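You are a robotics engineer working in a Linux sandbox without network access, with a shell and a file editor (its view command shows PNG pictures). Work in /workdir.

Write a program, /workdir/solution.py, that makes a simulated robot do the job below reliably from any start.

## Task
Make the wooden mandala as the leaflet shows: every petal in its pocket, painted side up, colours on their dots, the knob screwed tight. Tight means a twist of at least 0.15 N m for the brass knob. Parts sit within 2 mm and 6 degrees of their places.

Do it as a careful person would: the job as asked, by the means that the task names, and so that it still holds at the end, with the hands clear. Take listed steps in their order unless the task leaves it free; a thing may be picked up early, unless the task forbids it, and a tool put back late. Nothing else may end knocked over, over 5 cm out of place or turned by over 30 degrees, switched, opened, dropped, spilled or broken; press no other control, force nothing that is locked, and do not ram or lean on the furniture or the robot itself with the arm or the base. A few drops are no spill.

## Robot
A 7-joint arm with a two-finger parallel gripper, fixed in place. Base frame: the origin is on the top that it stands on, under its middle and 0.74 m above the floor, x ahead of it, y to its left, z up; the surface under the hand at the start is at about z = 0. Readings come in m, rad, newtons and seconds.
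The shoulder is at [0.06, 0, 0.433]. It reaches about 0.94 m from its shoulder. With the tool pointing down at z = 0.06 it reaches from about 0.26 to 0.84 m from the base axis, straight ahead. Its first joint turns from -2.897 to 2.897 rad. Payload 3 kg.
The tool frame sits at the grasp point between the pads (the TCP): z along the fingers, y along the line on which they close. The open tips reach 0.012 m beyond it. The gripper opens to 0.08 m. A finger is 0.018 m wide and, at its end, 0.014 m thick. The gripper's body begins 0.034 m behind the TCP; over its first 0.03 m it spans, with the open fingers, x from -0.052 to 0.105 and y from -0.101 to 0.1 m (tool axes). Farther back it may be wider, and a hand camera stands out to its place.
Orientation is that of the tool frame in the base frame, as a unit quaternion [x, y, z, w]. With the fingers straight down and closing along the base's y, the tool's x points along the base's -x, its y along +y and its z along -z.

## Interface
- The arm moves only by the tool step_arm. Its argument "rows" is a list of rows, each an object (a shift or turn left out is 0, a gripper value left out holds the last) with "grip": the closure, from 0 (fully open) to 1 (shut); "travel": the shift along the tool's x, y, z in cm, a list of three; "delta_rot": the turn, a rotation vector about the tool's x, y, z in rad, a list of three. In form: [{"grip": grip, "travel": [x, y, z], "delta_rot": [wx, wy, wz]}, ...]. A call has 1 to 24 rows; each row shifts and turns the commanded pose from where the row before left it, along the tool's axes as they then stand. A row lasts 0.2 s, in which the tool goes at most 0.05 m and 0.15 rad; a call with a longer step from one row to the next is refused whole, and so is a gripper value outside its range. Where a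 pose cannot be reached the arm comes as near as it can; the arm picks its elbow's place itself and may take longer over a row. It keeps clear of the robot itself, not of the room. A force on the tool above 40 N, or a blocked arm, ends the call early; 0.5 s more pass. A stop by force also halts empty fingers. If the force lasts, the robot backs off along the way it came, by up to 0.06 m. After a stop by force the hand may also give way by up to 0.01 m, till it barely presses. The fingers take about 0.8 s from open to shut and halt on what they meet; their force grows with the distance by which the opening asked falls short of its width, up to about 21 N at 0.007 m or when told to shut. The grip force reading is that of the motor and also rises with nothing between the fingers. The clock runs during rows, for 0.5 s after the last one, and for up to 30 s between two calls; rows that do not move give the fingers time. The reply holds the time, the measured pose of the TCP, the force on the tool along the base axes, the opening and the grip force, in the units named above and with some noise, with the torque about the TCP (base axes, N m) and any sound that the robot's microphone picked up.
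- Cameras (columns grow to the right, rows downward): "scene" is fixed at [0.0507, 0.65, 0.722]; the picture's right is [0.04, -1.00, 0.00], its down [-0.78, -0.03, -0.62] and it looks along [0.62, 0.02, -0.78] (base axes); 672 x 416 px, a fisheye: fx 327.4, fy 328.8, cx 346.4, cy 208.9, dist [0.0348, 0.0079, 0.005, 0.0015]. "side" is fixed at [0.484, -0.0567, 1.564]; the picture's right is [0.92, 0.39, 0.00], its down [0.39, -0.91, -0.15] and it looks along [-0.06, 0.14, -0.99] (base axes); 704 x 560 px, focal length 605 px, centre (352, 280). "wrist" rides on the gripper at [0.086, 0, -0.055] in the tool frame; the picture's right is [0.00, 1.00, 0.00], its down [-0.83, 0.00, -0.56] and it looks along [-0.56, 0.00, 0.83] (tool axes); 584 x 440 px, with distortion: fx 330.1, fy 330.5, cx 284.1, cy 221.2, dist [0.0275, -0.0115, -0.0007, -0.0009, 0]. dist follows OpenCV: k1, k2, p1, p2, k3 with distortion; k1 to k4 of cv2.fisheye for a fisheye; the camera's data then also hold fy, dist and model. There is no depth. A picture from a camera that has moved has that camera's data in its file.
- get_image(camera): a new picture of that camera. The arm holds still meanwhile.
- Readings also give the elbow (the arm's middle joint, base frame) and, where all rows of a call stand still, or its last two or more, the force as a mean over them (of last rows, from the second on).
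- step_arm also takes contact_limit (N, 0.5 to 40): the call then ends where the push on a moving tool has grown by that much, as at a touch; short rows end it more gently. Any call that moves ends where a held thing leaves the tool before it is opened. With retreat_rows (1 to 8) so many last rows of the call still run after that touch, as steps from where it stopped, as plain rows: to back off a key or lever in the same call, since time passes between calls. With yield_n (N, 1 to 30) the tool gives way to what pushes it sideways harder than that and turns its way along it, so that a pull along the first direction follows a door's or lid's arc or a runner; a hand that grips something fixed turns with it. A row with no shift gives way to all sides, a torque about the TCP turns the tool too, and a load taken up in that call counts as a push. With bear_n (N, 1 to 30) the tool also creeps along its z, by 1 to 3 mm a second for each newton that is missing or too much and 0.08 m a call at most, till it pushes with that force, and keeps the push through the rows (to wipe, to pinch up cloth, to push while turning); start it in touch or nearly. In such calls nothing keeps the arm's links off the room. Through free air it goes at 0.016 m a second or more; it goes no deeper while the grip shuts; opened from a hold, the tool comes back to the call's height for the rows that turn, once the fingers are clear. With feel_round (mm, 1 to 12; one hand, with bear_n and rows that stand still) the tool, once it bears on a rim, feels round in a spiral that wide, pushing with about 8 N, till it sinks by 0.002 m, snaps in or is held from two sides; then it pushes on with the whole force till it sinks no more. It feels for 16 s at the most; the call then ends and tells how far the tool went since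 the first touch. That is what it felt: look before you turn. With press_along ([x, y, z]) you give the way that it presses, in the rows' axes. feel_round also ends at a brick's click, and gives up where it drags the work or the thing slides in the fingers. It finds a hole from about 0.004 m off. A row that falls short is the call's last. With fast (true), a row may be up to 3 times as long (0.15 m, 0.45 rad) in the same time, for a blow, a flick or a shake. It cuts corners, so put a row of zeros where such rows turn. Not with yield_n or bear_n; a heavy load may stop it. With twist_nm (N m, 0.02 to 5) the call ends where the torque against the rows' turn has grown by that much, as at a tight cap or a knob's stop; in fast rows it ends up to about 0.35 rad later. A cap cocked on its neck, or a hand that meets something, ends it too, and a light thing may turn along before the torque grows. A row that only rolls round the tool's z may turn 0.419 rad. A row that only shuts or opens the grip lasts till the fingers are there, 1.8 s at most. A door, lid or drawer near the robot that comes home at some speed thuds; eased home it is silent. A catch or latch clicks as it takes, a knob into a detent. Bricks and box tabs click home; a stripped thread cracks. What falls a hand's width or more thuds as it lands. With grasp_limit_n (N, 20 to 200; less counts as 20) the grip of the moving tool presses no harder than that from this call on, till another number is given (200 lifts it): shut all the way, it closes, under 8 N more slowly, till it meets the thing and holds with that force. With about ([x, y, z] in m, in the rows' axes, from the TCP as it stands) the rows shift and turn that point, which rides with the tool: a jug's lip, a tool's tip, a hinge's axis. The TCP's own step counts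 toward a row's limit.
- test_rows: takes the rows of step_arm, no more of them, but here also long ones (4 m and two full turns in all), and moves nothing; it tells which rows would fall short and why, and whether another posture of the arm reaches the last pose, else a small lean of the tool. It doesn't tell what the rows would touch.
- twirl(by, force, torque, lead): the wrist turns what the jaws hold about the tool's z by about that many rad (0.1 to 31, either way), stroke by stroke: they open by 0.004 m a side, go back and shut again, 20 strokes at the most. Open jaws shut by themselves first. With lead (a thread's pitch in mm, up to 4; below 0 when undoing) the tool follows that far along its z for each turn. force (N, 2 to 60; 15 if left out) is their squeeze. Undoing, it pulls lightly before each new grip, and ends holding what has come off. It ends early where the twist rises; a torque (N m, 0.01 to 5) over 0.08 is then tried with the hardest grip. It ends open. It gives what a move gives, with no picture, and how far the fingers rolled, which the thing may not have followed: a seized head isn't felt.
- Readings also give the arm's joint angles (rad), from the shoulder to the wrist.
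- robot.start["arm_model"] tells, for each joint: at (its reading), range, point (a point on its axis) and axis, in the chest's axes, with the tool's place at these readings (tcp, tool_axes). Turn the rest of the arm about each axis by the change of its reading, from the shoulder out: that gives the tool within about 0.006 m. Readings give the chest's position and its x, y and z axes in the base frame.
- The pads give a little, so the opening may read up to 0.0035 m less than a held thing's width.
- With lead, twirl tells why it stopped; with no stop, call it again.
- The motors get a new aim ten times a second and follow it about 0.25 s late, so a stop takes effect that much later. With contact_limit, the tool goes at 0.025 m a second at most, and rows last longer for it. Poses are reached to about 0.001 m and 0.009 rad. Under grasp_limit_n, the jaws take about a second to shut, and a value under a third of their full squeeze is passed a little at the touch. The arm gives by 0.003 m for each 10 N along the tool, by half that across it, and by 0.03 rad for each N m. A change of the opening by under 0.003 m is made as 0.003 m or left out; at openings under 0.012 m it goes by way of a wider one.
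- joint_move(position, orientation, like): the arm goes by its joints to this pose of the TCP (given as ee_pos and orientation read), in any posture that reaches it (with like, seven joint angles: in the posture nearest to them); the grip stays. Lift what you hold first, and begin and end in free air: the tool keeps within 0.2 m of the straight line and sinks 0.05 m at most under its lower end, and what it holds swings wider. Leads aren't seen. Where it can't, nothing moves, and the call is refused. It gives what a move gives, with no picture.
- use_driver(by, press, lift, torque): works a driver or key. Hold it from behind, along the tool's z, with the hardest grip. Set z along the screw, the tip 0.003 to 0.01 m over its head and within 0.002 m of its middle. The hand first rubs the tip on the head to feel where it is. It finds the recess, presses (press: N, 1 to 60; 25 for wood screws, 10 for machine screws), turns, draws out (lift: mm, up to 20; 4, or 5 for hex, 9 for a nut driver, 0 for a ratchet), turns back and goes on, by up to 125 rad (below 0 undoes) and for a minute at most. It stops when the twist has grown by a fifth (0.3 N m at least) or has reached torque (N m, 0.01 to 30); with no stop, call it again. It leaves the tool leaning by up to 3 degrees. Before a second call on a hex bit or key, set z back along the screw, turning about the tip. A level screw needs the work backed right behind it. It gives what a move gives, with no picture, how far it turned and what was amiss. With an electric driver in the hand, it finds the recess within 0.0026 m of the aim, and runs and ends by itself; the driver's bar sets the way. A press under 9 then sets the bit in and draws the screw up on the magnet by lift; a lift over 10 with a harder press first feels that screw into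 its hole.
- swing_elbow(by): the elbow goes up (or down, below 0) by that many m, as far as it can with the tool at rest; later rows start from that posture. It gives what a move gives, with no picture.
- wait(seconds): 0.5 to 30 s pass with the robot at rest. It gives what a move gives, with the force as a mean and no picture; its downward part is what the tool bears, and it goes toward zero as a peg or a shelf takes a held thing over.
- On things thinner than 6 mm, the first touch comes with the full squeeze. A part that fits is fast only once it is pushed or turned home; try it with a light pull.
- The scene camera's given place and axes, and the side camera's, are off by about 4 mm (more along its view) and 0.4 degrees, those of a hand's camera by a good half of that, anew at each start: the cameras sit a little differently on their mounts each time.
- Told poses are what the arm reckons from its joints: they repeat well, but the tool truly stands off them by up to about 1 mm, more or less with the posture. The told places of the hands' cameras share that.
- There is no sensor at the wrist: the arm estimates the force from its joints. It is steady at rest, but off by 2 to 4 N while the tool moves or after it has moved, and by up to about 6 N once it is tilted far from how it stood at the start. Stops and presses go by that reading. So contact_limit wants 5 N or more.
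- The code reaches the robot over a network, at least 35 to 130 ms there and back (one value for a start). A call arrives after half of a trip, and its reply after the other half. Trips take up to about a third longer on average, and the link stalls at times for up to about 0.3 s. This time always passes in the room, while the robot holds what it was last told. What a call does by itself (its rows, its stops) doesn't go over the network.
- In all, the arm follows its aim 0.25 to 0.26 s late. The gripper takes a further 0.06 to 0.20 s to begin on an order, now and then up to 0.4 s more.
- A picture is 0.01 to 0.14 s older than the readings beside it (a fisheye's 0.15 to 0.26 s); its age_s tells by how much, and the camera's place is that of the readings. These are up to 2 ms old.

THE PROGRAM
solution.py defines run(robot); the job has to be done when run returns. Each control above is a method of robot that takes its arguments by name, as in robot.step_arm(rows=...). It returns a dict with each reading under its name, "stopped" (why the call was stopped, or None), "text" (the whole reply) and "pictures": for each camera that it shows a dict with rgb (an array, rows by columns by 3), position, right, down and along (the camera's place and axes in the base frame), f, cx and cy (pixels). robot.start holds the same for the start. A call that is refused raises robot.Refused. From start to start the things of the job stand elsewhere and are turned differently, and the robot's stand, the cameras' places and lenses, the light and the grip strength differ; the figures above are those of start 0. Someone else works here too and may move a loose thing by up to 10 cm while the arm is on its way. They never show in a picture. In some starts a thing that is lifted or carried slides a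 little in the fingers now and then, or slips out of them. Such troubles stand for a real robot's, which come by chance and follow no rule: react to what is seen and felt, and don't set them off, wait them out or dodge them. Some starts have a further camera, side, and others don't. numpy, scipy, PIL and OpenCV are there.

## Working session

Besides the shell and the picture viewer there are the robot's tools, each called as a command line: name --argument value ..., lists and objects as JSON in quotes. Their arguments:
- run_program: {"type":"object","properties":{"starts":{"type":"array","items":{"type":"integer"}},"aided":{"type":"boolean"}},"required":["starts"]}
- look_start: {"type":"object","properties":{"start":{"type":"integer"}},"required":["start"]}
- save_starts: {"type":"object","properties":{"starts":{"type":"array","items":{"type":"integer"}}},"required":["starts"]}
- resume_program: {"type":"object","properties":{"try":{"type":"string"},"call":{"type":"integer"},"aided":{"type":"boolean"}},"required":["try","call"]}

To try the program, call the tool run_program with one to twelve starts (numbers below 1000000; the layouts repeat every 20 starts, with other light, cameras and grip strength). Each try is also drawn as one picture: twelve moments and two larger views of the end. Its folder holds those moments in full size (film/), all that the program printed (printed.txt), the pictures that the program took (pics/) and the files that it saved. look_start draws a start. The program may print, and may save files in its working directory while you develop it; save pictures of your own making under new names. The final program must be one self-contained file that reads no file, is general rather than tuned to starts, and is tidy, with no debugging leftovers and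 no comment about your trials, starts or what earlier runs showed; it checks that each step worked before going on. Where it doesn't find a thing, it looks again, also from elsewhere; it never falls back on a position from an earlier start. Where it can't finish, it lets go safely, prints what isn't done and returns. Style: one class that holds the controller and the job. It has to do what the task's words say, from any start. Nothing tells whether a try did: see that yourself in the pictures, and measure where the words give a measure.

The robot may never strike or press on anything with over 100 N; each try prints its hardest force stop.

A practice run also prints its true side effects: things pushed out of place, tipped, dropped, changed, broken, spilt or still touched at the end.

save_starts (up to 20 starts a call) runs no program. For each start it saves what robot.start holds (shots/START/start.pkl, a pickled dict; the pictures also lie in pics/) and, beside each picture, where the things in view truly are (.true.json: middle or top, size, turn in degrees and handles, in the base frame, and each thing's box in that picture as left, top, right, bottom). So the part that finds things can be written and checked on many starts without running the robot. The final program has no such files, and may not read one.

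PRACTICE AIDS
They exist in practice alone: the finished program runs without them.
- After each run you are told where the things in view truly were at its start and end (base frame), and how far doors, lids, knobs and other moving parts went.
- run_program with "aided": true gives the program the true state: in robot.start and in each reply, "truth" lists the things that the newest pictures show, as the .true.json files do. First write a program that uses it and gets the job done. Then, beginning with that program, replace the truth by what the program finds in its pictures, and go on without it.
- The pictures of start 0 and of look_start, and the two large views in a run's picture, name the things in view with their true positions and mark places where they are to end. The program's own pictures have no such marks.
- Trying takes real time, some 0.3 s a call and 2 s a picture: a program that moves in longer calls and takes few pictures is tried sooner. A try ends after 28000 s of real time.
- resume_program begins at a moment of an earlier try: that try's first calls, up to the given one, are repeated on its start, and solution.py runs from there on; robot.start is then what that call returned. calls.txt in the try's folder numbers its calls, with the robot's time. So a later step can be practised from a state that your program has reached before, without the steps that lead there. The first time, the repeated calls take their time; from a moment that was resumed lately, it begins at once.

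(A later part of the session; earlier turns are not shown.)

```bash
cd /workdir; cat src/a_head.py src/b_things.py
```

```text
"""Builds the wooden mandala with a 7-joint arm, guided by the camera on its wrist.

Lengths are in metres and angles in radians, except for outlines, which are listed in
millimetres. A pose is a 4 x 4 matrix in the base frame. A part's frame lies in the middle
of its foot, with z up and x toward its tip.
"""
import heapq
from itertools import product
from types import SimpleNamespace

import cv2
import numpy as np
from scipy.ndimage import gaussian_filter1d, maximum_filter
from scipy.optimize import linear_sum_assignment
from scipy.spatial import ConvexHull
from scipy.spatial.transform import Rotation

UP = np.array([0.0, 0.0, 1.0])


# ---------------------------------------------------------------- poses

def turn(axis, angle):
    """Rotation matrices about a coordinate axis (0, 1, 2) for one angle or an array of them."""
    angle = np.asarray(angle, float)
    i, j = (axis + 1) % 3, (axis + 2) % 3
    matrix = np.zeros(angle.shape + (3, 3))
    matrix[..., axis, axis] = 1
    matrix[..., i, i] = matrix[..., j, j] = np.cos(angle)
    matrix[..., j, i] = np.sin(angle)
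    matrix[..., i, j] = -np.sin(angle)
    return matrix


def pose_of(position=(0, 0, 0), rotation=np.eye(3)):
    pose = np.eye(4)
    pose[:3, :3], pose[:3, 3] = rotation, position
    return pose


def flat(x, y, z, yaw=0.0):
    return pose_of((x, y, z), turn(2, yaw))


def nudge(pose, step):
    """The pose shifted by step[:3] and turned by step[3:], both in its own axes."""
    return pose @ pose_of(step[:3], cv2.Rodrigues(np.array(step[3:], float))[0])


def offset(pose, other):
    """The step that nudges a pose onto another."""
    between = np.linalg.inv(pose) @ other
    return np.r_[between[:3, 3], Rotation.from_matrix(between[:3, :3]).as_rotvec()]


def shifted(pose, shift):
    return pose_of(pose[:3, 3] + shift, pose[:3, :3])


def carry(pose, points):
    return points @ pose[:3, :3].T + pose[:3, 3]


def yaw_of(pose):
    return np.arctan2(pose[1, 0], pose[0, 0])


def lean_of(pose):
    return np.arccos(np.clip(pose[2, 2], -1, 1))


def apart(pose, other):
    """Level distance between two poses."""
    return np.linalg.norm(pose[:2, 3] - other[:2, 3])


def wrap(angle):
    return (angle + np.pi) % (2 * np.pi) - np.pi


def pointing_down(yaw, tilt=0.0):
    """Tool axes with the camera behind the fingers as seen along yaw, and raised by tilt."""
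    return turn(2, yaw) @ turn(1, tilt) @ np.diag([-1.0, 1.0, -1.0])


# ---------------------------------------------------------------- the things of the job

def leaf(*half):
    """A counter-clockwise outline from its half on the +y side, listed from foot to tip."""
    half = np.array(half, float) / 1000
    return np.vstack([half * [1, -1], half[half[:, 1] > 0][::-1]])


def circle(x, y, diameter, corners=16):
    angles = np.arange(corners) * 2 * np.pi / corners
    return (np.c_[np.cos(angles), np.sin(angles)] * diameter / 2 / np.cos(np.pi / corners) + [x, y]) / 1000


def line(*points):
    return np.array(points, float) / 1000


def closed(outline):
    return np.vstack([outline, outline[:1]])


def around(outline, count):
    """Copies of an outline, turned evenly round the origin."""
    return [outline @ turn(2, 2 * np.pi * k / count)[:2, :2].T for k in range(count)]


def at_height(outline, z):
    return np.c_[outline, np.full(len(outline), z)]


def prism(outline, low, high):
    return np.vstack([at_height(outline, low), at_height(outline, high)])


def drawing(z, shade, marks, spacing, frame=np.eye(4)):
    """A flat print at height z. Each mark is (outline, shade): a patch of that shade, or a thin
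    dark line where the shade is None. It comes with points along all edges, their normals
    (toward the brighter side) and whether they lie on a line."""
    points, normals, on_line = [], [], []
    for outline, inside in marks:
        path = outline if inside is None else closed(outline)
        for a, b in zip(path[:-1], path[1:]):
            length = np.linalg.norm(b - a)
            count = max(1, round(length / spacing))
            outward = np.array([b[1] - a[1], a[0] - b[0], 0]) / length
            for k in range(count):
                points.append(np.r_[a + (b - a) * (k + 0.5) / count, z])
                normals.append(outward if inside is None or inside < 0.8 else -outward)
                on_line.append(inside is None)
    normals = np.array(normals) @ frame[:3, :3].T
    return SimpleNamespace(z=z, shade=shade, marks=marks, points=carry(frame, np.array(points)), normals=normals,
                           tangents=np.cross(normals, frame[:3, 2]), on_line=np.array(on_line))


POCKETS = 7
BOARD_RADIUS, BOARD_TOP, POCKET_FLOOR, HUB_TOP, STUD_TOP = 0.14, 0.023, 0.017, 0.036, 0.0565
OUTER_SEAT, INNER_SEAT, COLOUR_DOT = 0.1003, 0.0488, 0.0965
OUTER_POCKET = leaf((69.5, 9), (78.5, 17), (89.5, 21.5), (101.8, 20.6), (114.1, 14.7), (124.1, 7.8), (131.4, 1.7))
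INNER_POCKET = leaf((21.5, 5.2), (29.4, 9.7), (39.2, 12.3), (50.2, 11.8), (61.1, 8.5), (69.8, 4.6), (76.4, 1.1))
BOARD = drawing(BOARD_TOP, 0.55, (
    [(circle(0, 0, 279.8, 160), 1.0)]
    + [(pocket, 0.5) for pocket in around(OUTER_POCKET @ turn(2, np.pi / POCKETS)[:2, :2].T, POCKETS)]
    + [(pocket, 0.5) for pocket in around(INNER_POCKET, POCKETS)]
    + [(dot, 0.2) for x, size in ((94, 8.1), (107, 6.2), (118, 4.4), (127, 2.8))
       for dot in around(circle(x, 0, size, 8), POCKETS)]), 0.005)
BOARD_BODY = prism(circle(0, 0, 280, 24), 0, BOARD_TOP)
HUB = prism(circle(0, 0, 26), BOARD_TOP, HUB_TOP)
STUD = prism(circle(0, 0, 8), HUB_TOP, STUD_TOP)

PETAL_OUTLINE = leaf((-30.2, 8.7), (-21.8, 16.1), (-11, 20.6), (1, 19.8), (13.2, 14), (23, 7.2), (30.2, 1.1))
PETAL_PRINT = drawing(0.016, 0.5, (
    [(closed(leaf((-28.46, 7.88), (-20.86, 14.56), (-10.63, 18.78), (0.49, 18.01), (12.34, 12.38), (21.47, 6.16),
                  (27.95, 0.71))), None),
     (closed(leaf((-26.48, 4.72), (-21.52, 8.82), (-15.1, 11.38), (-7.98, 10.82), (-1, 7.71), (4.5, 4.17),
                  (8.91, 0.92))), None),
     (line((-25, 0), (26, 0)), None)]
    + [(circle(x, side * y, 2.25, 6), 1.0) for x, y in ((13.47, 4.22), (18.03, 3.56)) for side in (1, -1)]), 0.002)

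DOTTED_OUTLINE = leaf((-26.6, 4.8), (-19.1, 8.9), (-9.7, 11.5), (1, 11), (11.5, 7.8), (20, 4.1), (26.6, 0.7))
DOTTED_PRINT = drawing(0.019, 0.2, (
    [(line((-24.85, 0), (-24.85, -3.75), (-18.46, -7.42), (-9.36, -9.84), (0.95, -9.39), (11.36, -6.14),
           (19.44, -2.57), (24.5, -0.5), (24.5, 0)), 1.0),
     (circle(-9.79, 4.71, 5.35, 10), 1.0), (circle(3.09, 4.36, 4.15, 10), 1.0)]
    + [(line((x, -1), end), None) for x, end in ((-20.09, (-16.3, -6.1)), (-12.72, (-7.78, -8.8)), (-5.26, (-0.41, -8.4)),
                                                 (2.34, (6.8, -6.2)), (10.2, (13.68, -3.4)))]), 0.0015)

DISC_OUTLINE = circle(0, 0, 58, 24)
DISC_PRINT = drawing(0.012, 1.0, (
    [(closed(circle(0, 0, 39.15, 42)), None), (circle(0, 0, 9.2), 0.5)]
    + [(dot, 0.2) for dot in around(circle(22.35, 0, 3.25, 6), 14)]
    + [(arc, None) for arc in around(np.roll(circle(22.35, 0, 9.5, 12), 3, axis=0)[:7], 14)]), 0.003)

KNOB_OUTLINE = circle(0, 0, 28, 24)
KNOB_BODY = np.vstack([at_height(circle(0, 0, diameter, 24), z) for diameter, z in
                       ((24, 0), (27.6, 0.001), (27.6, 0.0103), (20, 0.014), (8, 0.017))])


def kind(outline, height, art, repeats, holds, sink, body=None):
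    """What there is to know of a kind of part. Its print looks alike so many times in a turn (repeats).
    A hold is (heading in degrees, x in mm); sink is how far its foot has to stand out below the fingers."""
    return SimpleNamespace(outline=outline, height=height, art=art, repeats=repeats, holds=holds, sink=sink,
                           body=prism(outline, 0, height) if body is None else body,
                           centre=np.array([-0.003 * (repeats == 1), 0, height * (0.5 if body is None else 0.38)]))


PETAL = kind(PETAL_OUTLINE, 0.016, PETAL_PRINT, 1, [(0, -7), (24, -5), (-24, -5)], 0.0072)
DOTTED = kind(DOTTED_OUTLINE, 0.019, DOTTED_PRINT, 1, [(0, 1.5), (0, 4.5), (0, -2)], 0.0076)
DISC = kind(DISC_OUTLINE, 0.012, DISC_PRINT, 14, [(k * 180 / 7, 0) for k in range(7)], 0.0025)
KNOB = kind(KNOB_OUTLINE, 0.017, None, 8, [(k * 22.5, 0) for k in range(8)], 0.0018, KNOB_BODY)

# The hue of each paint as an angle in degrees, as hue_of() gives it.
HUES = {'green': 201, 'yellow': 275, 'orange': 305, 'red': 15, 'pink': 45, 'purple': 77, 'blue': 127}
KINDS = {**dict.fromkeys(HUES, PETAL), 'dotted': DOTTED, 'disc': DISC, 'knob': KNOB}
LEAFLET_STEPS = (('green', 'yellow', 'orange', 'red'), ('pink', 'purple', 'blue'), ('dotted',), ('disc',), ('knob',))

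# The leaflet's stand and the table, in a frame whose x points from the board to the leaflet.
SHEET_FOOT = drawing(0.003, 0.65, [(line((166, -211.5), (230, -211.5), (230, 211.5), (166, 211.5)), 1.0)], 0.01)
SHEET_FOOT_RIM = line((146, -240), (186, -240), (186, 240), (146, 240))
SHEET_EDGES = drawing(0.0, 0.65, [(line((0, -211.5), (299, -211.5), (299, 211.5), (0, 211.5)), 1.0)], 0.01,
                      pose_of((0.166, 0, 0.003), turn(1, -np.pi / 3)))
SHEET = np.array([(x, y, z) for y in (-0.214, 0.214) for x, z in ((0.162, 0), (0.316, 0.268), (0.365, 0.268), (0.365, 0))])
TABLE_BACK, TABLE_FRONT, TABLE_SIDE = 0.385, -0.4, 0.59
LOWEST_PERCH = 0.009    # nothing on the table is lower than this, so a part that seems to lie lower lies on the table
```

```bash
cd /workdir; cat src/c_vision.py
```

```text
# ---------------------------------------------------------------- pictures

def make_view(picture, mount):
    """A wrist picture with its camera, whose told pose is corrected by the step mount."""
    u, _, vt = np.linalg.svd(np.array([picture['right'], picture['down'], picture['along']], float).T)
    told = pose_of(picture['position'], u @ vt)
    rgb = np.asarray(picture['rgb'], np.float32)
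    hidden = np.ones(rgb.shape[:2], np.uint8)
    hidden[3:-3, 3:-3] = 0
    return SimpleNamespace(rgb=rgb, told=told, camera=nudge(told, mount), hidden=hidden,
                           focal=np.array([picture['f'], picture.get('fy', picture['f'])]),
                           centre=np.array([picture['cx'], picture['cy']]),
                           dist=np.r_[picture.get('dist', []), np.zeros(5)][:5])


def project(view, points, camera=None):
    camera = view.camera if camera is None else camera
    local = (points - camera[:3, 3]) @ camera[:3, :3]
    depth = np.maximum(local[..., 2], 1e-3)
    x, y = local[..., 0] / depth, local[..., 1] / depth
    k1, k2, p1, p2, k3 = view.dist
    r2 = np.minimum(x * x + y * y, 2.0)
    radial = 1 + r2 * (k1 + r2 * (k2 + r2 * k3))
    twist = 2 * np.clip(x * y, -1, 1)
    u = x * radial + p1 * twist + p2 * (r2 + 2 * np.minimum(x * x, 2))
    v = y * radial + p2 * twist + p1 * (r2 + 2 * np.minimum(y * y, 2))
    return np.stack([u, v], -1) * view.focal + view.centre


def sample(image, pixels, mode=cv2.INTER_LINEAR):
    pixels = np.clip(pixels, -9, 9999).astype(np.float32)
    if pixels.ndim == 2:
        return sample(image, pixels[None], mode)[0]
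    return cv2.remap(image, pixels, None, mode, borderMode=cv2.BORDER_REPLICATE)


def covered(view, solids, margin=3):
    """The view with the pixels that these convex solids cover marked as hidden."""
    hidden = view.hidden.copy()
    for corners in solids:
        ahead = (corners - view.camera[:3, 3]) @ view.camera[:3, 2] > 0.005
        if ahead.sum() > 2:
            hull = cv2.convexHull(np.clip(project(view, corners[ahead]), -9000, 9000).round().astype(np.int32))
            cv2.fillConvexPoly(hidden, hull, 1)
            cv2.polylines(hidden, [hull], True, 1, 2 * margin + 1)
    return SimpleNamespace(**{**vars(view), 'hidden': hidden})


def painted_out(view, solids):
    """The view with the pixels that these convex solids cover filled in with its middling colour."""
    rgb = view.rgb.copy()
    rgb[covered(view, solids).hidden > view.hidden] = np.median(view.rgb, axis=(0, 1))
    return SimpleNamespace(**{**vars(view), 'rgb': rgb})


def shown(view, points):
    return sample(view.hidden, project(view, points), cv2.INTER_NEAREST) == 0


def plan_view(view, plane, half, cell):
    """The picture laid onto the x-y plane of a pose: colours, what is in sight, and the cells' places."""
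    steps = np.arange(-round(half / cell), round(half / cell) + 1) * cell
    x, y = np.meshgrid(steps, steps)
    places = carry(plane, np.stack([x, y, np.zeros_like(x)], -1))
    pixels = project(view, places)
    blur = 0.4 * cell * view.focal[0] / np.linalg.norm(plane[:3, 3] - view.camera[:3, 3])
    rgb = cv2.GaussianBlur(view.rgb, (0, 0), blur) if blur > 0.5 else view.rgb
    return sample(rgb, pixels), sample(view.hidden, pixels, cv2.INTER_NEAREST) == 0, places


def grey(rgb):
    return rgb.mean(-1) + 12


def bluish(rgb):
    """Brightness in the colours that best tell white paint from wood."""
    return 0.25 * rgb[..., 1] + 0.75 * rgb[..., 2] + 12


def blueness(rgb):
    """Blue against red: high on white, lower on wood, lowest on brass, and the same in shadow."""
    return (rgb[..., 2] + 8) / (rgb[..., 0] + 8)


def detail(image, seen, fine, coarse):
    """What is left of an image without its grain and its slow changes of light."""
    seen = seen.astype(np.float32)
    sharp, soft = (cv2.GaussianBlur(image * seen, (0, 0), s) / (cv2.GaussianBlur(seen, (0, 0), s) + 1e-4)
                   for s in (fine, coarse))
    return (sharp - soft) * seen


def painted(art, yaw, half, cell):
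    """A print, turned by yaw, as the logarithm of its brightness in a plan view."""
    size, fine = 2 * round(half / cell) + 1, 4
    image = np.full((size * fine, size * fine), art.shade, np.float32)
    for outline, shade in art.marks:
        corners = (outline @ turn(2, yaw)[:2, :2].T / cell + size / 2) * fine - 0.5
        corners = [np.round(corners * 16).astype(np.int32)]
        if shade is None:
            cv2.polylines(image, corners, False, 0.15, max(1, round(0.0006 / cell * fine)), shift=4)
        else:
            cv2.fillPoly(image, corners, shade, shift=4)
    return np.log(cv2.resize(image, (size, size), interpolation=cv2.INTER_AREA))


def search(view, channel, art, rim, near, reach, cell, yaws, coarse=4):
    """The best match of a print, within the outline rim, in the plane of the pose near: (score, pose)."""
    half = np.linalg.norm(rim, axis=1).max() + cell
    rgb, seen, places = plan_view(view, nudge(near, [0, 0, art.z, 0, 0, 0]), round(half / cell) * cell + reach, cell)
    image = detail(np.log(channel(rgb)), seen, 0.8, coarse)
    best = (-1.0, near)
    for yaw in yaws:
        template = painted(art, yaw, half, cell)
        inside = np.zeros_like(template)
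        cv2.fillPoly(inside, [np.round(rim @ turn(2, yaw)[:2, :2].T / cell + len(inside) // 2).astype(np.int32)], 1)
        template = detail(template, np.ones_like(inside), 0.8, coarse) * inside
        power = cv2.matchTemplate(image * image, inside, cv2.TM_CCORR) + 1e-4 * inside.sum()
        score = cv2.matchTemplate(image, template, cv2.TM_CCORR) / np.sqrt(power * (template ** 2).sum())
        _, top, _, (column, row) = cv2.minMaxLoc(score)
        if top > best[0]:
            x, y = (np.array([column, row]) - len(score) // 2) * cell
            best = (top, near @ flat(x, y, 0, yaw))
    return best


def find_edges(view, image, art, pose, reach):
    """Looks across each edge of a print for its image, up to reach pixels away.

    Gives the print's points that were found, their pixels and normals in the picture, and how
    many points were in sight."""
    points = carry(pose, art.points)
    pixels = project(view, points)
    normals = art.normals @ pose[:3, :3].T
    along = project(view, points + 1e-4 * art.tangents @ pose[:3, :3].T) - pixels
    along /= np.linalg.norm(along, axis=1, keepdims=True) + 1e-12
    across = along[:, ::-1] * [1, -1]
    across *= np.sign(((project(view, points + 1e-4 * normals) - pixels) * across).sum(1))[:, None]
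    steps = np.arange(-reach - 3, reach + 3.1, 0.5)
    rungs = pixels[:, None] + steps[:, None] * across[:, None]
    profile = sum(sample(image, rungs + side * along[:, None], cv2.INTER_CUBIC) for side in (-0.8, 0, 0.8))
    profile /= profile.mean(1, keepdims=True)
    response = np.where(art.on_line[:, None], 9 * gaussian_filter1d(profile, 2.0, order=2, mode='nearest', truncate=6),
                        4 * gaussian_filter1d(profile, 1.5, order=1, mode='nearest'))[:, 5:-5]
    steps = steps[5:-5]
    index = (response * np.exp(-0.5 * (steps / reach) ** 2))[:, 1:-1].argmax(1) + 1
    rows = np.arange(len(index))
    for _ in range(2):
        index = np.clip(index + np.stack([response[rows, index + k] for k in (-1, 0, 1)]).argmax(0) - 1, 1, len(steps) - 2)
    before, peak, after = (response[rows, index + k] for k in (-1, 0, 1))
    shift = steps[index] + 0.25 * (before - after) / np.minimum(before - 2 * peak + after, -1e-9)
    in_sight = sample(view.hidden, pixels, cv2.INTER_NEAREST) == 0
    good = in_sight & (peak > 0.04) & (peak >= before) & (peak >= after)
    return SimpleNamespace(points=art.points[good], pixels=(pixels + shift[:, None] * across)[good],
                           normals=across[good], on_line=art.on_line[good], in_sight=in_sight.sum())


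def edge_errors(view, edges, pose, bloom, camera=None):
    """How many pixels the edges lie off. bloom is how far the lens spreads bright patches into dark ones."""
    return ((project(view, carry(pose, edges.points), camera) - edges.pixels) * edges.normals).sum(1) - bloom * ~edges.on_line


def solve(errors, step, spread, tolerance):
    """Robust least squares on pixel errors, with a prior of the given spread round a zero step."""
    for _ in range(4):
        now = errors(step)
        slope = np.array([errors(step + 1e-6 * unit) - now for unit in np.eye(len(step))]).T / 1e-6
        weighted = slope.T / (1 + (now / tolerance) ** 2) / (2 * tolerance) ** 2
        step = step - np.linalg.solve(weighted @ slope + np.diag(spread ** -2), weighted @ now + step / spread ** 2)
    return step


def refine(view, image, art, guess, spread, reaches, tolerance=0.8):
    """Fits a print to a picture, from a guess that is good to spread: (share of edges that fit, pose).

    art may be a function that gives the edges for a pose."""
    step = np.zeros(7)
    for reach in reaches:
        pose = nudge(guess, step[:6])
        edges = find_edges(view, image, art(pose) if callable(art) else art, pose, reach)
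        if len(edges.points) < 12:
            return 0.0, guess
        step = solve(lambda s: edge_errors(view, edges, nudge(guess, s[:6]), s[6]), step, np.r_[spread, 0.4], reach / 6)
    pose = nudge(guess, step[:6])
    return (np.abs(edge_errors(view, edges, pose, step[6])) < tolerance).sum() / edges.in_sight, pose


def silhouette(view, corners):
    """For refine(): the edges of a convex body's outline in a picture, with the outside the brighter."""
    def edges(pose):
        ring = corners[ConvexHull(project(view, carry(pose, corners))).vertices]
        runs = np.roll(ring, -1, axis=0) - ring
        counts = np.maximum(1, np.round(np.linalg.norm(runs, axis=1) / 0.0015)).astype(int)
        points = np.array([a + run * (k + 0.5) / n for a, run, n in zip(ring, runs, counts) for k in range(n)])
        return SimpleNamespace(points=points, normals=(points - corners.mean(0)) * 50, on_line=np.zeros(len(points), bool),
                               tangents=np.repeat(runs / np.linalg.norm(runs, axis=1)[:, None], counts, axis=0))
    return edges


def hue_of(rgb):
    """Hue in degrees and strength of colour, both as seen from the colour of wood."""
    level = np.log(rgb + 15)
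    red, blue = level[..., 0] - level[..., 1] - 0.16, level[..., 2] - level[..., 1] + 0.2
    return np.degrees(np.arctan2(blue, red)), np.hypot(red, blue)


def hue_gaps(hue):
    """How far a hue lies from that of each paint, along a new last axis."""
    return np.abs((np.asarray(hue)[..., None] - list(HUES.values()) + 180) % 360 - 180)


def colour_mask(rgb, seen, name):
    """Where a picture has the colour of a part's body."""
    hue, strength = hue_of(rgb)
    paint = np.where(strength > 0.3, np.array(list(HUES))[hue_gaps(hue).argmin(-1)], 'none')
    if name in HUES:
        return seen & (paint == name)
    if name == 'dotted':
        return seen & (rgb.max(-1) < 0.42 * np.median(rgb.max(-1)[seen]))
    ratio = blueness(rgb) / np.median(blueness(rgb)[seen])
    return seen & (ratio > 1.09 if name == 'disc' else (ratio < 0.72) & np.isin(paint, ('yellow', 'none')))


def spot_parts(view, table, wanted=None):
    """The patches on the table that look like parts, as (name, place). If none looks like the wanted part
    lying face up, the patches of its colour come last."""
    cell = 0.0025
    plane = nudge(table, [0, 0, 0.01, 0, 0, 0])
    rgb, seen, places = plan_view(view, plane, TABLE_SIDE, cell)
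    local = carry(np.linalg.inv(table), places)
    rays = view.camera[:3, 3] - places
    seen &= ((local[..., 0] > TABLE_FRONT) & (local[..., 0] < TABLE_BACK - 0.025) & (np.abs(local[..., 1]) < TABLE_SIDE - 0.02)
             & (rays[..., 2] > 0.45 * np.linalg.norm(rays, axis=2)))
    if seen.sum() < 500:
        return []
    hue, strength = hue_of(rgb)
    painted_over = cv2.morphologyEx((seen & (strength > 0.34)).astype(np.uint8), cv2.MORPH_OPEN, np.ones((3, 3), np.uint8))
    paint = np.where(painted_over, hue_gaps(hue).argmin(-1), -1)
    light = np.where(seen, rgb.max(-1), np.median(rgb.max(-1)[seen]))
    dark = seen & (light < 0.55 * cv2.medianBlur(light.astype(np.uint8), 41))
    dark &= cv2.dilate(painted_over, np.ones((5, 5), np.uint8)) == 0
    reach = cv2.getStructuringElement(cv2.MORPH_ELLIPSE, (25, 25)).astype(np.float32)
    sight = cv2.filter2D(seen.astype(np.float32), -1, reach / reach.sum())
    score, pose = search(view, grey, DISC_PRINT, DISC_OUTLINE, table, TABLE_SIDE - 0.04, 0.002, [0, 0.22], 4)
    spots = [('disc', pose[:3, 3])] if score > 0.5 else []

    def patches(mask, least_sight=0.75):
        if mask.sum() < 30:
            return []
        area = cv2.filter2D(mask.astype(np.float32), -1, reach) * (cell * 1000) ** 2
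        mass = cv2.GaussianBlur(mask.astype(np.float32), (0, 0), 0.012 / cell)
        peaks = (mass == maximum_filter(mass, 17)) & (mass > 0.2) & (area > 280) & (sight > least_sight)
        return zip(places[peaks], area[peaks])

    for k, name in enumerate(HUES):
        for place, area in patches(paint == k):
            if area > (1200 if name == 'yellow' else 750):
                spots.append((name, place))
            elif name == 'yellow' and area > 420:
                spots.append(('knob', place))
    for place, _ in patches(dark):
        if all(np.linalg.norm(place - other) > 0.033 for _, other in spots):
            spots.append(('dotted', place))
    if wanted not in [None, 'dotted'] + [name for name, _ in spots]:
        spots += [(wanted, place) for place, area in patches(colour_mask(rgb, seen, wanted), 0.4)
                  if area > 0.3 * 1e6 * ConvexHull(KINDS[wanted].outline).volume]
    return spots


def fit_part(view, name, guess, spread, reaches=(4, 3, 2)):
    """Fits a part's print, or the knob's outline, to a picture: (share of edges that fit, pose)."""
    part = KINDS[name]
    if part is KNOB:
        return refine(view, blueness(view.rgb), silhouette(view, part.body), guess, spread, reaches, 1.3)
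    return refine(view, grey(view.rgb), part.art, guess, spread, reaches)


def shows_bore(view, pose):
    """Whether the dark threaded hole shows where the knob's top would be in this pose."""
    middle, ring = (sample(view.rgb, project(view, carry(pose, at_height(np.vstack([circle(0, 0, size) for size in sizes]),
                                                                         KNOB.height))))[:, 1] + 5
                    for sizes in ((3, 6, 9), (15, 18)))
    return np.quantile(middle, 0.15) < 0.65 * np.quantile(ring, 0.25)


def measure_part(view, name, near, reach, spread):
    """The pose of a part that lies face up within reach of the pose near, at any heading; or None."""
    part = KINDS[name]
    if part is KNOB:
        share, pose = fit_part(view, name, near, np.r_[reach, reach, spread[2] / 3, 1e-3, 1e-3, 1e-3], (16, 8, 4, 2))
        fits = share > 0.76 and not shows_bore(view, pose)
    else:
        yaws = np.arange(0, 2 * np.pi / part.repeats, 2 * np.pi / 56)
        share, pose = fit_part(view, name, search(view, grey, part.art, part.outline, near, reach, 0.001, yaws, 3)[1], spread)
        fits = share > 0.7
    return pose if fits and shown(view, carry(pose, part.body)).mean() > 0.7 else None


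def hunt(view, bare, name, board):
    """The pose of a part whose print shows somewhere on the board, even on top of others and tilted; or None.

    bare is the view without the seated parts that look like it."""
    part = KINDS[name]
    yaws = np.linspace(0, 2 * np.pi / part.repeats, max(6, 42 // part.repeats), endpoint=False)
    _, pose = max((search(bare, grey, part.art, part.outline, shifted(board, height * UP), BOARD_RADIUS + 0.01, 0.0015, yaws, 2.5)
                   for height in (0.012, 0.024, 0.036, 0.046)), key=lambda match: match[0])
    guesses = [search(view, grey, part.art, part.outline, nudge(pose, np.r_[0, 0, 0, tilt, 0]), 0.012, 0.001,
                      np.linspace(-0.16, 0.16, 5), 3)[1] for tilt in [(0, 0), *(0.45 * BEARINGS[::4])]]
    share, pose = max((fit_part(view, name, guess, (0.005, 0.005, 0.012, 0.3, 0.3, 0.2), (8, 4, 2)) for guess in guesses),
                      key=lambda fit: fit[0])
    top = carry(pose, part.art.points)
    return pose if share > 0.75 and shown(view, top).mean() > 0.7 and pose[2, 3] > board[2, 3] - 0.003 else None


BEARINGS = turn(2, np.arange(24) * np.pi / 12)[:, :2, 0]


def patch_extents(view, name, point):
    """How far the patch of a part's colour that is nearest to a point reaches along each of the BEARINGS,
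    in pixels, and which of these ends are not cut off; or None."""
    centre, scale = project(view, point), view.focal[0] / np.linalg.norm(point - view.camera[:3, 3])
    rows, columns = np.indices(view.hidden.shape)
    away = np.hypot(columns - centre[0], rows - centre[1]) / scale
    seen = (view.hidden == 0) & (away < 0.09)
    if seen.sum() < 2000:
        return None
    mask = colour_mask(cv2.GaussianBlur(view.rgb, (0, 0), 0.8), seen, name).astype(np.uint8)
    count, labels = cv2.connectedComponents(cv2.morphologyEx(mask, cv2.MORPH_OPEN, np.ones((3, 3), np.uint8)))
    patches = [labels == k for k in np.flatnonzero(np.bincount(labels.ravel())[1:] > 2.2e-4 * scale ** 2) + 1]
    if not patches:
        return None
    patch = min(patches, key=lambda patch: away[patch].mean())
    reach = np.c_[columns[patch], rows[patch]] @ BEARINGS.T
    cut = cv2.dilate((~seen).astype(np.uint8), np.ones((5, 5), np.uint8))[patch]
    return reach.max(0) + 0.3, cut[reach.argmax(0)] == 0


def outline_errors(part, pose, sightings):
    """By how many pixels a part's outline passes its patches, in pictures given as (view, extents, whole)."""
    body = carry(pose, part.body)
    return np.concatenate([((project(view, body) @ BEARINGS.T).max(0) - extents)[whole] for view, extents, whole in sightings])


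def fit_body(part, point, sightings):
    """The pose in which a part near a point best fills its patches: (share of the outlines that fits, pose).

    A part with parallel faces may come out with the wrong one up."""
    def placed(axes, step):
        axes = cv2.Rodrigues(step[3:])[0] @ axes
        return pose_of(point + step[:3] - axes @ part.centre, axes)

    spread, found = np.array([0.05] * 3 + [0.5] * 3), []
    for roll in (0, np.pi / 2) + (np.pi,) * (part is KNOB):
        for yaw in np.arange(8 if part.repeats == 1 or roll == np.pi / 2 else 1) * np.pi / 4:
            axes, step = turn(2, yaw) @ turn(0, roll), np.zeros(6)
            for tolerance in (20, 4, 1):
                step = solve(lambda s: outline_errors(part, placed(axes, s), sightings), step, spread, tolerance)
            errors = outline_errors(part, placed(axes, step), sightings)
            found.append((np.log1p(errors ** 2).mean(), (np.abs(errors) < 2).mean(), placed(axes, step)))
    return min(found, key=lambda fit: fit[0])[1:]


def flipped(part, pose):
    """The pose in which a part fills the same space with its other face up."""
    return pose @ pose_of((0, 0, part.height), turn(0, np.pi))
```

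```bash
cd /workdir; cat src/d_arm.py
```

```text
# ---------------------------------------------------------------- the arm and the room

SHOULDER = np.array([0.06, 0, 0.433])
UPPER_ARM, FOREARM, WRIST = np.array([[0.0825, 0, 0.316], [-0.0825, 0, 0.384], [-0.088, 0, 0.207]])
JOINT_LOW = np.array([-2.862, -1.728, -2.862, 0.105, -2.862, -0.576, -3.648])
JOINT_HIGH = np.array([2.862, 1.728, 2.862, 3.037, 2.862, 2.4, 2.077])
CAMERA_AT, CAMERA_TILT, WIDEST = np.array([0.086, 0, -0.055]), 0.597, 0.08
TILTS = (-0.57, -0.45, -0.3, -0.15, 0.0, 0.15, 0.3, 0.45, 0.6, 0.72, 0.85)


def box(x, y, z):
    return np.array([(a, b, c) for a in x for b in y for c in z], float)


def skin(bodies, spacing):
    """Points over the surfaces of convex bodies, which are given by their corners."""
    shares = np.array([(i, j, 24 - i - j) for i in range(25) for j in range(25 - i)]) / 24
    points = np.vstack(bodies + [shares @ body[facet] for body in bodies for facet in ConvexHull(body).simplices])
    kept = np.unique(np.floor(points / spacing), axis=0, return_index=True)[1]
    return np.vstack(bodies + [points[kept]])


def solid(corners):
    """The planes that bound the convex hull of the corners."""
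    return np.unique(ConvexHull(corners).equations.round(5), axis=0).astype(np.float32)


def distance(points, solids):
    """For each point, no more than its distance from the nearest solid; negative inside one."""
    cloud = points.reshape(-1, 3).T.astype(np.float32)
    nearest = np.full(cloud.shape[1], 1.0, np.float32)
    for planes in solids:
        nearest = np.minimum(nearest, (planes[:, :3] @ cloud + planes[:, 3:]).max(0))
    return nearest.reshape(points.shape[:-1])


HAND = skin([np.vstack([box((-0.021, 0.021), (-0.1, 0.1), [-0.034]), box((-0.026, 0.026), (-0.104, 0.104), [-0.05]),
                        box((-0.033, 0.033), (-0.1, 0.1), [-0.112])]),
             box((-0.053, -0.03), (-0.019, 0.019), (-0.09, -0.044)),
             np.vstack([box([0.03], (-0.007, 0.007), (-0.098, -0.082)), box([0.08], (-0.007, 0.007), (-0.077, -0.062))]),
             np.array([(x, y, z) for y in (-0.015, 0.015)
                       for x, z in ((0.107, -0.068), (0.094, -0.046), (0.071, -0.062), (0.087, -0.084))])], 0.014)
PLATE = box((-0.2, 0.147), (-0.13, 0.22), (0.069, 0.1))
STAND = [PLATE, box((-0.21, -0.11), (0.12, 0.22), (-0.1, 1.5)), prism(circle(0, 0, 200, 12), 0, 0.07),
         np.vstack([at_height(leaf((-80, 80), (-60, 97), (75, 90), (96, 79), (121, 46), (135, 12)), 0.1),
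                    box((-0.07, 0.05), (-0.078, 0.078), [0.19]), at_height(circle(60, 0, 120, 8), 0.24)]),
         np.vstack([at_height(circle(60, 0, 120, 12), 0.2), prism(circle(60, 0, 160, 12), 0.36, 0.52)])]
# The arm will not bring the hand into this column round its first joint.
GUARDED = np.vstack([prism(circle(60, 0, 190, 20), 0.1, 0.19), at_height(circle(60, 0, 150, 20), 0.24)])


def fingers(gap):
    """The corners of the two fingertips and the two shanks, in the tool frame."""
    tip = box((-0.009, 0.009), (0, 0.0145), (-0.008, 0.012))
    shank = np.vstack([box((-0.01, 0.01), (0, 0.017), [-0.008]), box((-0.011, 0.011), (0.008, 0.03), [-0.04])])
    return [(corners + [0, gap / 2, 0]) * [1, side, 1] for corners in (tip, shank) for side in (1, -1)]


FINGER = skin(fingers(0)[::2], 0.005)


def finger_points(gap):
    return np.vstack([(FINGER + [0, gap / 2, 0]) * [1, side, 1] for side in (1, -1)])


def slab(top):
    return np.array([[0, 0, 1, -top]], np.float32)


def arm_frames(joints):
    """The rotations of the seven links, the elbow, the wrist and the tool point."""
    rotations = [turn(2, joints[..., 0])]
    for k in range(1, 7):
        rotations.append(rotations[-1] @ turn(1 if k % 2 else 2, joints[..., k]))
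    elbow = SHOULDER + rotations[2] @ UPPER_ARM
    wrist = elbow + rotations[3] @ FOREARM
    return rotations, elbow, wrist, wrist + rotations[5] @ WRIST


def tool_at(joints):
    rotations, _, _, tool = arm_frames(joints)
    return pose_of(tool, rotations[6])


def postures(pose, count=160):
    """The postures that reach a pose of the tool, found for a range of angles of the last joint."""
    q7 = np.linspace(JOINT_LOW[6], JOINT_HIGH[6], count)
    link6 = pose[:3, :3] @ turn(2, -q7)
    reach = pose[:3, 3] - link6 @ WRIST - SHOULDER
    cos, sin = UPPER_ARM @ FOREARM, -np.cross(UPPER_ARM, FOREARM)[1]
    bend = ((reach ** 2).sum(1) - UPPER_ARM @ UPPER_ARM - FOREARM @ FOREARM) / 2 / np.hypot(cos, sin)
    found = []
    with np.errstate(invalid='ignore'):
        q4 = np.arctan2(sin, cos) + np.arccos(bend)
        in_link4 = turn(1, -q4) @ UPPER_ARM + FOREARM
        in_link6 = np.einsum('nji,nj->ni', link6, reach)
        swing = np.arccos(in_link4[:, 2] / np.hypot(in_link6[:, 0], in_link6[:, 2]))
        for side in (1, -1):
            q6 = wrap(np.arctan2(-in_link6[:, 0], in_link6[:, 2]) + side * swing)
            link5 = link6 @ turn(1, -q6)
            in_link5 = np.einsum('nji,nj->ni', link5, reach)
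            q5 = wrap(np.arctan2(in_link4[:, 1], in_link4[:, 0]) - np.arctan2(in_link5[:, 1], in_link5[:, 0]))
            link3 = link5 @ turn(2, -q5) @ turn(1, -q4)
            q1, q3 = np.arctan2(link3[:, 1, 2], link3[:, 0, 2]), np.arctan2(link3[:, 2, 1], -link3[:, 2, 0])
            q2 = np.arccos(np.clip(link3[:, 2, 2], -1, 1))
            found += [np.c_[q1, q2, q3, q4, q5, q6, q7], np.c_[wrap(q1 + np.pi), -q2, wrap(q3 + np.pi), q4, q5, q6, q7]]
        found = np.vstack(found)
        return found[((found > JOINT_LOW + 0.05) & (found < JOINT_HIGH - 0.05)).all(1) & (np.abs(found[:, 2]) < 1.9)]


def link_room(joints, solids):
    """For each posture, the room between the links and the solids."""
    rotations, elbow, wrist, tool = arm_frames(joints)
    balls = ([(elbow, 3, (0, y, 0), 0.063) for y in (-0.05, 0.05)]
             + [(wrist, 4, at, radius) for at, radius in (
                 ((0, 0, -0.33), 0.063), ((0, 0, -0.26), 0.063), ((0, 0.03, -0.2), 0.06), ((0, 0.08, -0.13), 0.04),
                 ((0, 0.08, -0.07), 0.04), ((0, 0.065, 0), 0.06))]
             + [(wrist, 5, at, 0.056) for at in ((0, 0, 0), (-0.045, 0, 0), (-0.088, 0, -0.02), (-0.088, 0, 0.025))]
             + [(tool, 6, (0, 0, -0.135), 0.048)] + [(tool, 6, (-0.042, y, -0.13), 0.032) for y in (-0.042, 0.042)])
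    centres = np.stack([origin + rotations[link] @ np.array(at, float) for origin, link, at, _ in balls], 1)
    return (distance(centres, solids) - [ball[3] for ball in balls]).min(1)


def awkwardness(joints):
    """A cost for postures with the elbow off to a side, the arm stretched or a joint near its stop."""
    to_stop = np.minimum(joints - JOINT_LOW, JOINT_HIGH - joints)
    return (0.5 * np.abs(joints[:, 2]) + 0.15 * np.abs(joints[:, 4]) + 5 * np.maximum(0, 0.3 - to_stop).sum(1)
            + 4 * np.maximum(0, 0.9 - joints[:, 3]))


def tip_depth(tilt):
    """How far the fingertips reach below the tool point."""
    return 0.012 * np.cos(tilt) + 0.009 * abs(np.sin(tilt))


def tilt_cost(tilt):
    return abs(tilt) * (1.5 if tilt > 0 else 3)


def grips(part):
    """The ways to hold a part for seating it: (cost, the tool's pose in the part's frame, width)."""
    found = []
    for k, (heading, x) in enumerate(part.holds):
        across = turn(2, np.radians(heading))[:2, 1]
        reach = (part.outline - [x / 1000, 0]) @ across
        middle = [x / 1000, 0] + across * (reach.max() + reach.min()) / 2
        found += [(0.25 * (k > 0) * (part.repeats == 1) + tilt_cost(tilt),
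                   pose_of((*middle, part.sink + tip_depth(tilt)), pointing_down(np.radians(heading) + flip, tilt)), np.ptp(reach))
                  for tilt in ([0.0] if part is KNOB else TILTS[3:]) for flip in (0, np.pi)]
    return found


def rough_grip(part, pose, heading, tilt, higher=0.0, short=0.0):
    """A hold across a part, however it lies, at its middle or short of it: (the tool's pose in the part's frame, width)."""
    body, middle, axes = carry(pose, part.body), carry(pose, part.centre), pointing_down(heading, tilt)
    reach = (body - middle) @ axes[:, 1]
    middle += axes[:, 1] * (reach.max() + reach.min()) / 2 + turn(2, heading)[:, 0] * short * np.sign(tilt)
    middle[2] = max(middle[2], body[:, 2].min() + 0.0025 + tip_depth(tilt)) + higher
    return np.linalg.inv(pose) @ pose_of(middle, axes), np.ptp(reach)


def slack(surface, grip, width, margin):
    """How far the pads, made smaller by a margin, would shut past a part's width. Any slack means that they
    meet it on a slope, and may squeeze it out."""
    x, y, z = carry(np.linalg.inv(grip), surface).T
    between = y[(np.abs(x) < 0.009 - margin) & (z < 0.012 - margin)]
    return width - np.ptp(between) if len(between) else width


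def rough_grips(part, pose):
    """Holds at all headings, also square to the stand, which only serve to move a part about; listed as by grips()."""
    headings = np.radians(np.arange(180))
    widths = np.ptp(carry(pose, part.body) @ turn(2, headings)[:, :, 1].T, axis=0)
    least, lengthwise = widths.argmin(), round(np.degrees(yaw_of(pose))) + 90
    highest = min(np.ptp(carry(pose, part.body)[:, 2]) - 0.0065, 0.016)
    surface, found = skin([part.body], 0.0012), []
    for k in {0, 90, *(least + np.arange(0, 180, 15)) % 180, *(lengthwise + np.array([-8, 0, 8])) % 180}:
        skew = abs(np.sin(2 * np.radians(k - least))) * (np.ptp(widths) > 0.005)
        for flip, tilt in product((0, np.pi), TILTS if widths[k] < WIDEST - 0.013 else ()):
            for higher, short in product((0.0, 0.005) if tilt else np.arange(0, highest, 0.0025),
                                         (0.0, 0.003, 0.006, 0.009) if abs(tilt) > 0.4 else [0.0]):
                grip, width = rough_grip(part, pose, headings[k] + flip, tilt, higher, short)
                loose = 1500 * slack(surface, grip, width, 0.002) + 700 * slack(surface, grip, width, 0.005)
                if loose < 12:
                    found.append((0.7 * min(1, 100 * (width - widths[least])) + 0.5 * skew + tilt_cost(tilt) + loose
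                                  + 150 * higher + 100 * short, grip, width))
    return found


def grounded(part, pose, grip, level):
    """A held part's pose at the height where it, or else the fingertips, come down on the table."""
    tips = carry(pose @ grip, np.vstack(fingers(0.04)[:2]))[:, 2].min() - 0.002
    return shifted(pose, (level - min(carry(pose, part.body)[:, 2].min(), tips)) * UP)


def at_rest(part, pose, level):
    """A roughly measured pose, set on the table if the part is that low, and square if it is nearly so."""
    if carry(pose, part.body)[:, 2].min() > level + LOWEST_PERCH:
        return pose
    quarters = lean_of(pose) / (np.pi / 2)
    if abs(quarters - round(quarters)) < 0.13:
        axis = turn(2, np.arctan2(pose[1, 2], pose[0, 2]))[:, 1]
        axes = cv2.Rodrigues(axis * (round(quarters) - quarters) * np.pi / 2)[0] @ pose[:3, :3]
        pose = pose_of(carry(pose, part.centre) - axes @ part.centre, axes)
    return shifted(pose, (level - carry(pose, part.body)[:, 2].min()) * UP)


def rolls(part, pose, level):
    """The ways to roll a tumbled part a quarter turn toward lying face up, by tilting the tool from one side
    to the other: (cost, grip, width, the part's pose after the roll)."""
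    away = np.arctan2(-pose[1, 2], -pose[0, 2])
    if lean_of(pose) < 2.3:
        headings = [away]
    elif part.repeats == 1:
        headings = yaw_of(pose) + np.array([-0.5, 0.5]) * np.pi
    else:
        headings = away + np.arange(0, 2, 0.25 if lean_of(pose) > 3 else 1) * np.pi
    found = []
    for heading in headings:
        for low, high in ((-0.57, 1.05), (-0.57, 0.96), (-0.57, 0.87), (-0.5, 0.8)):
            for yaw, first, last in ((heading, low, high), (heading + np.pi, high, low)):
                grip, width = rough_grip(part, pose, yaw, first)
                after = pose_of((pose @ grip)[:3, 3], pointing_down(yaw, last)) @ np.linalg.inv(grip)
                found.append((5 * (np.pi / 2 - high + low), grip, width, grounded(part, after, grip, level)))
    return sorted(found, key=lambda way: way[0])


def sweep_is_clear(start, end, shape, solids, lean=np.pi):
    """Whether the joints can go straight from one posture to another. shape holds the points that ride
    on the tool; lean limits how far the tool's vertical may swing on the way."""
    joints = np.linspace(start, end, 4 + int(np.abs(end - start).sum() / 0.06))
    rotations, _, _, tool = arm_frames(joints)
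    straight = np.linspace(tool[0], tool[-1], len(tool))
    if (np.linalg.norm(tool - straight, axis=1).max() > 0.15 or tool[:, 2].min() < straight[:, 2].min() - 0.03
            or tool[:, 2].max() > straight[:, 2].max() + 0.06 or (rotations[6][:, 2] @ rotations[6][0, 2]).min() < np.cos(lean)):
        return False
    allowed = np.minimum(0.006, 0.3 * np.minimum(*(np.linalg.norm(tool - tool[k], axis=1) for k in (0, -1))))
    links = link_room(joints, solids)
    if (links < allowed + min(0, links[0], links[-1]) - 1e-3).any():
        return False
    hand = distance(shape @ rotations[6].transpose(0, 2, 1) + tool[:, None], solids).min(1)
    return (hand > allowed + min(0, hand[0], hand[-1]) - 1e-3).all()


def can_follow(joints, goal, solids):
    """Whether the arm can take the tool straight on from a posture to a pose, smoothly and clear of the solids."""
    start = tool_at(joints)
    for share in np.linspace(0, 1, 9)[1:]:
        options = postures(nudge(start, share * offset(start, goal)))
        steps = np.linalg.norm(options - joints, axis=1)
        if not len(steps) or steps.min() > 0.5:
            return False
        joints = options[steps.argmin()]
        if link_room(joints[None], solids)[0] < 0.018:
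            return False
    return True


def route(start, goal, shape, solids, laden, rng):
    """Postures that lead clear of the solids from start to goal; or None.

    A laden hand keeps its load level and as low as it can, so that it does not fall far."""
    lean = 0.14 if laden else np.pi
    if sweep_is_clear(start, goal, shape, solids, lean):
        return [goal]
    ends = [tool_at(start), tool_at(goal)]
    stops, tested = [start, goal], {}

    def add_stop(pose, like):
        options = postures(pose, 80) if distance(carry(pose, shape), solids).min() > 0.008 else []
        options = options[link_room(options, solids) > 0.01] if len(options) else options
        if len(options):
            stops.append(options[np.linalg.norm(options - like, axis=1).argmin()])

    for joints, end in zip((start, goal), ends):
        outward = (end[:3, 3] - SHOULDER) * [1, 1, 0]
        for far in (0.05, 0.12):
            add_stop(shifted(end, far * (outward / np.linalg.norm(outward) + 0.15 * UP)), joints)
    rounds = [(0.05, 0.03, 50), (0.1, 0.04, 150), (0.12, 0.12, 100)] if laden else [(0.03, 0.3, 30), (0.12, 0.4, 60)]
    for scatter, headroom, count in rounds + [(0.25, 0.4, 150)]:
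        for share in np.clip(rng.uniform(-0.15, 1.15, count), 0, 1):
            between = start + share * (goal - start)
            pose = tool_at(between)
            vertical = (1 - share) * ends[0][2, :3] + share * ends[1][2, :3]
            levelling = Rotation.align_vectors([UP], [pose[:3, :3] @ vertical])[0].as_matrix()
            height = (1 - share) * ends[0][2, 3] + share * ends[1][2, 3] + rng.uniform(0, headroom)
            add_stop(pose_of(np.r_[pose[:2, 3] + rng.normal(0, scatter, 2), height],
                             turn(2, rng.normal(0, 4 * scatter)) @ levelling @ pose[:3, :3]), between)
        joints = np.array(stops)
        toll = 0.5 + 15 * laden * np.maximum(0, arm_frames(joints)[3][:, 2] - max(end[2, 3] for end in ends))
        cost = np.linalg.norm(joints[:, None] - joints, axis=2)
        queue, before = [(0.0, 0.0, 0, 0)], {}
        while queue:
            _, spent, here, last = heapq.heappop(queue)
            if here in before:
                continue
            if (last, here) not in tested:
                tested[last, here] = here == 0 or sweep_is_clear(joints[last], joints[here], shape, solids, lean)
            if not tested[last, here]:
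                continue
            before[here] = last
            if here == 1:
                path = [1]
                while before[path[0]]:
                    path.insert(0, before[path[0]])
                return list(joints[path])
            for onward in {1, *np.argsort(cost[here])[:24]} - set(before):
                total = spent + cost[here, onward] + toll[onward]
                heapq.heappush(queue, (total + cost[onward, 1], total, onward, here))
    return None
```

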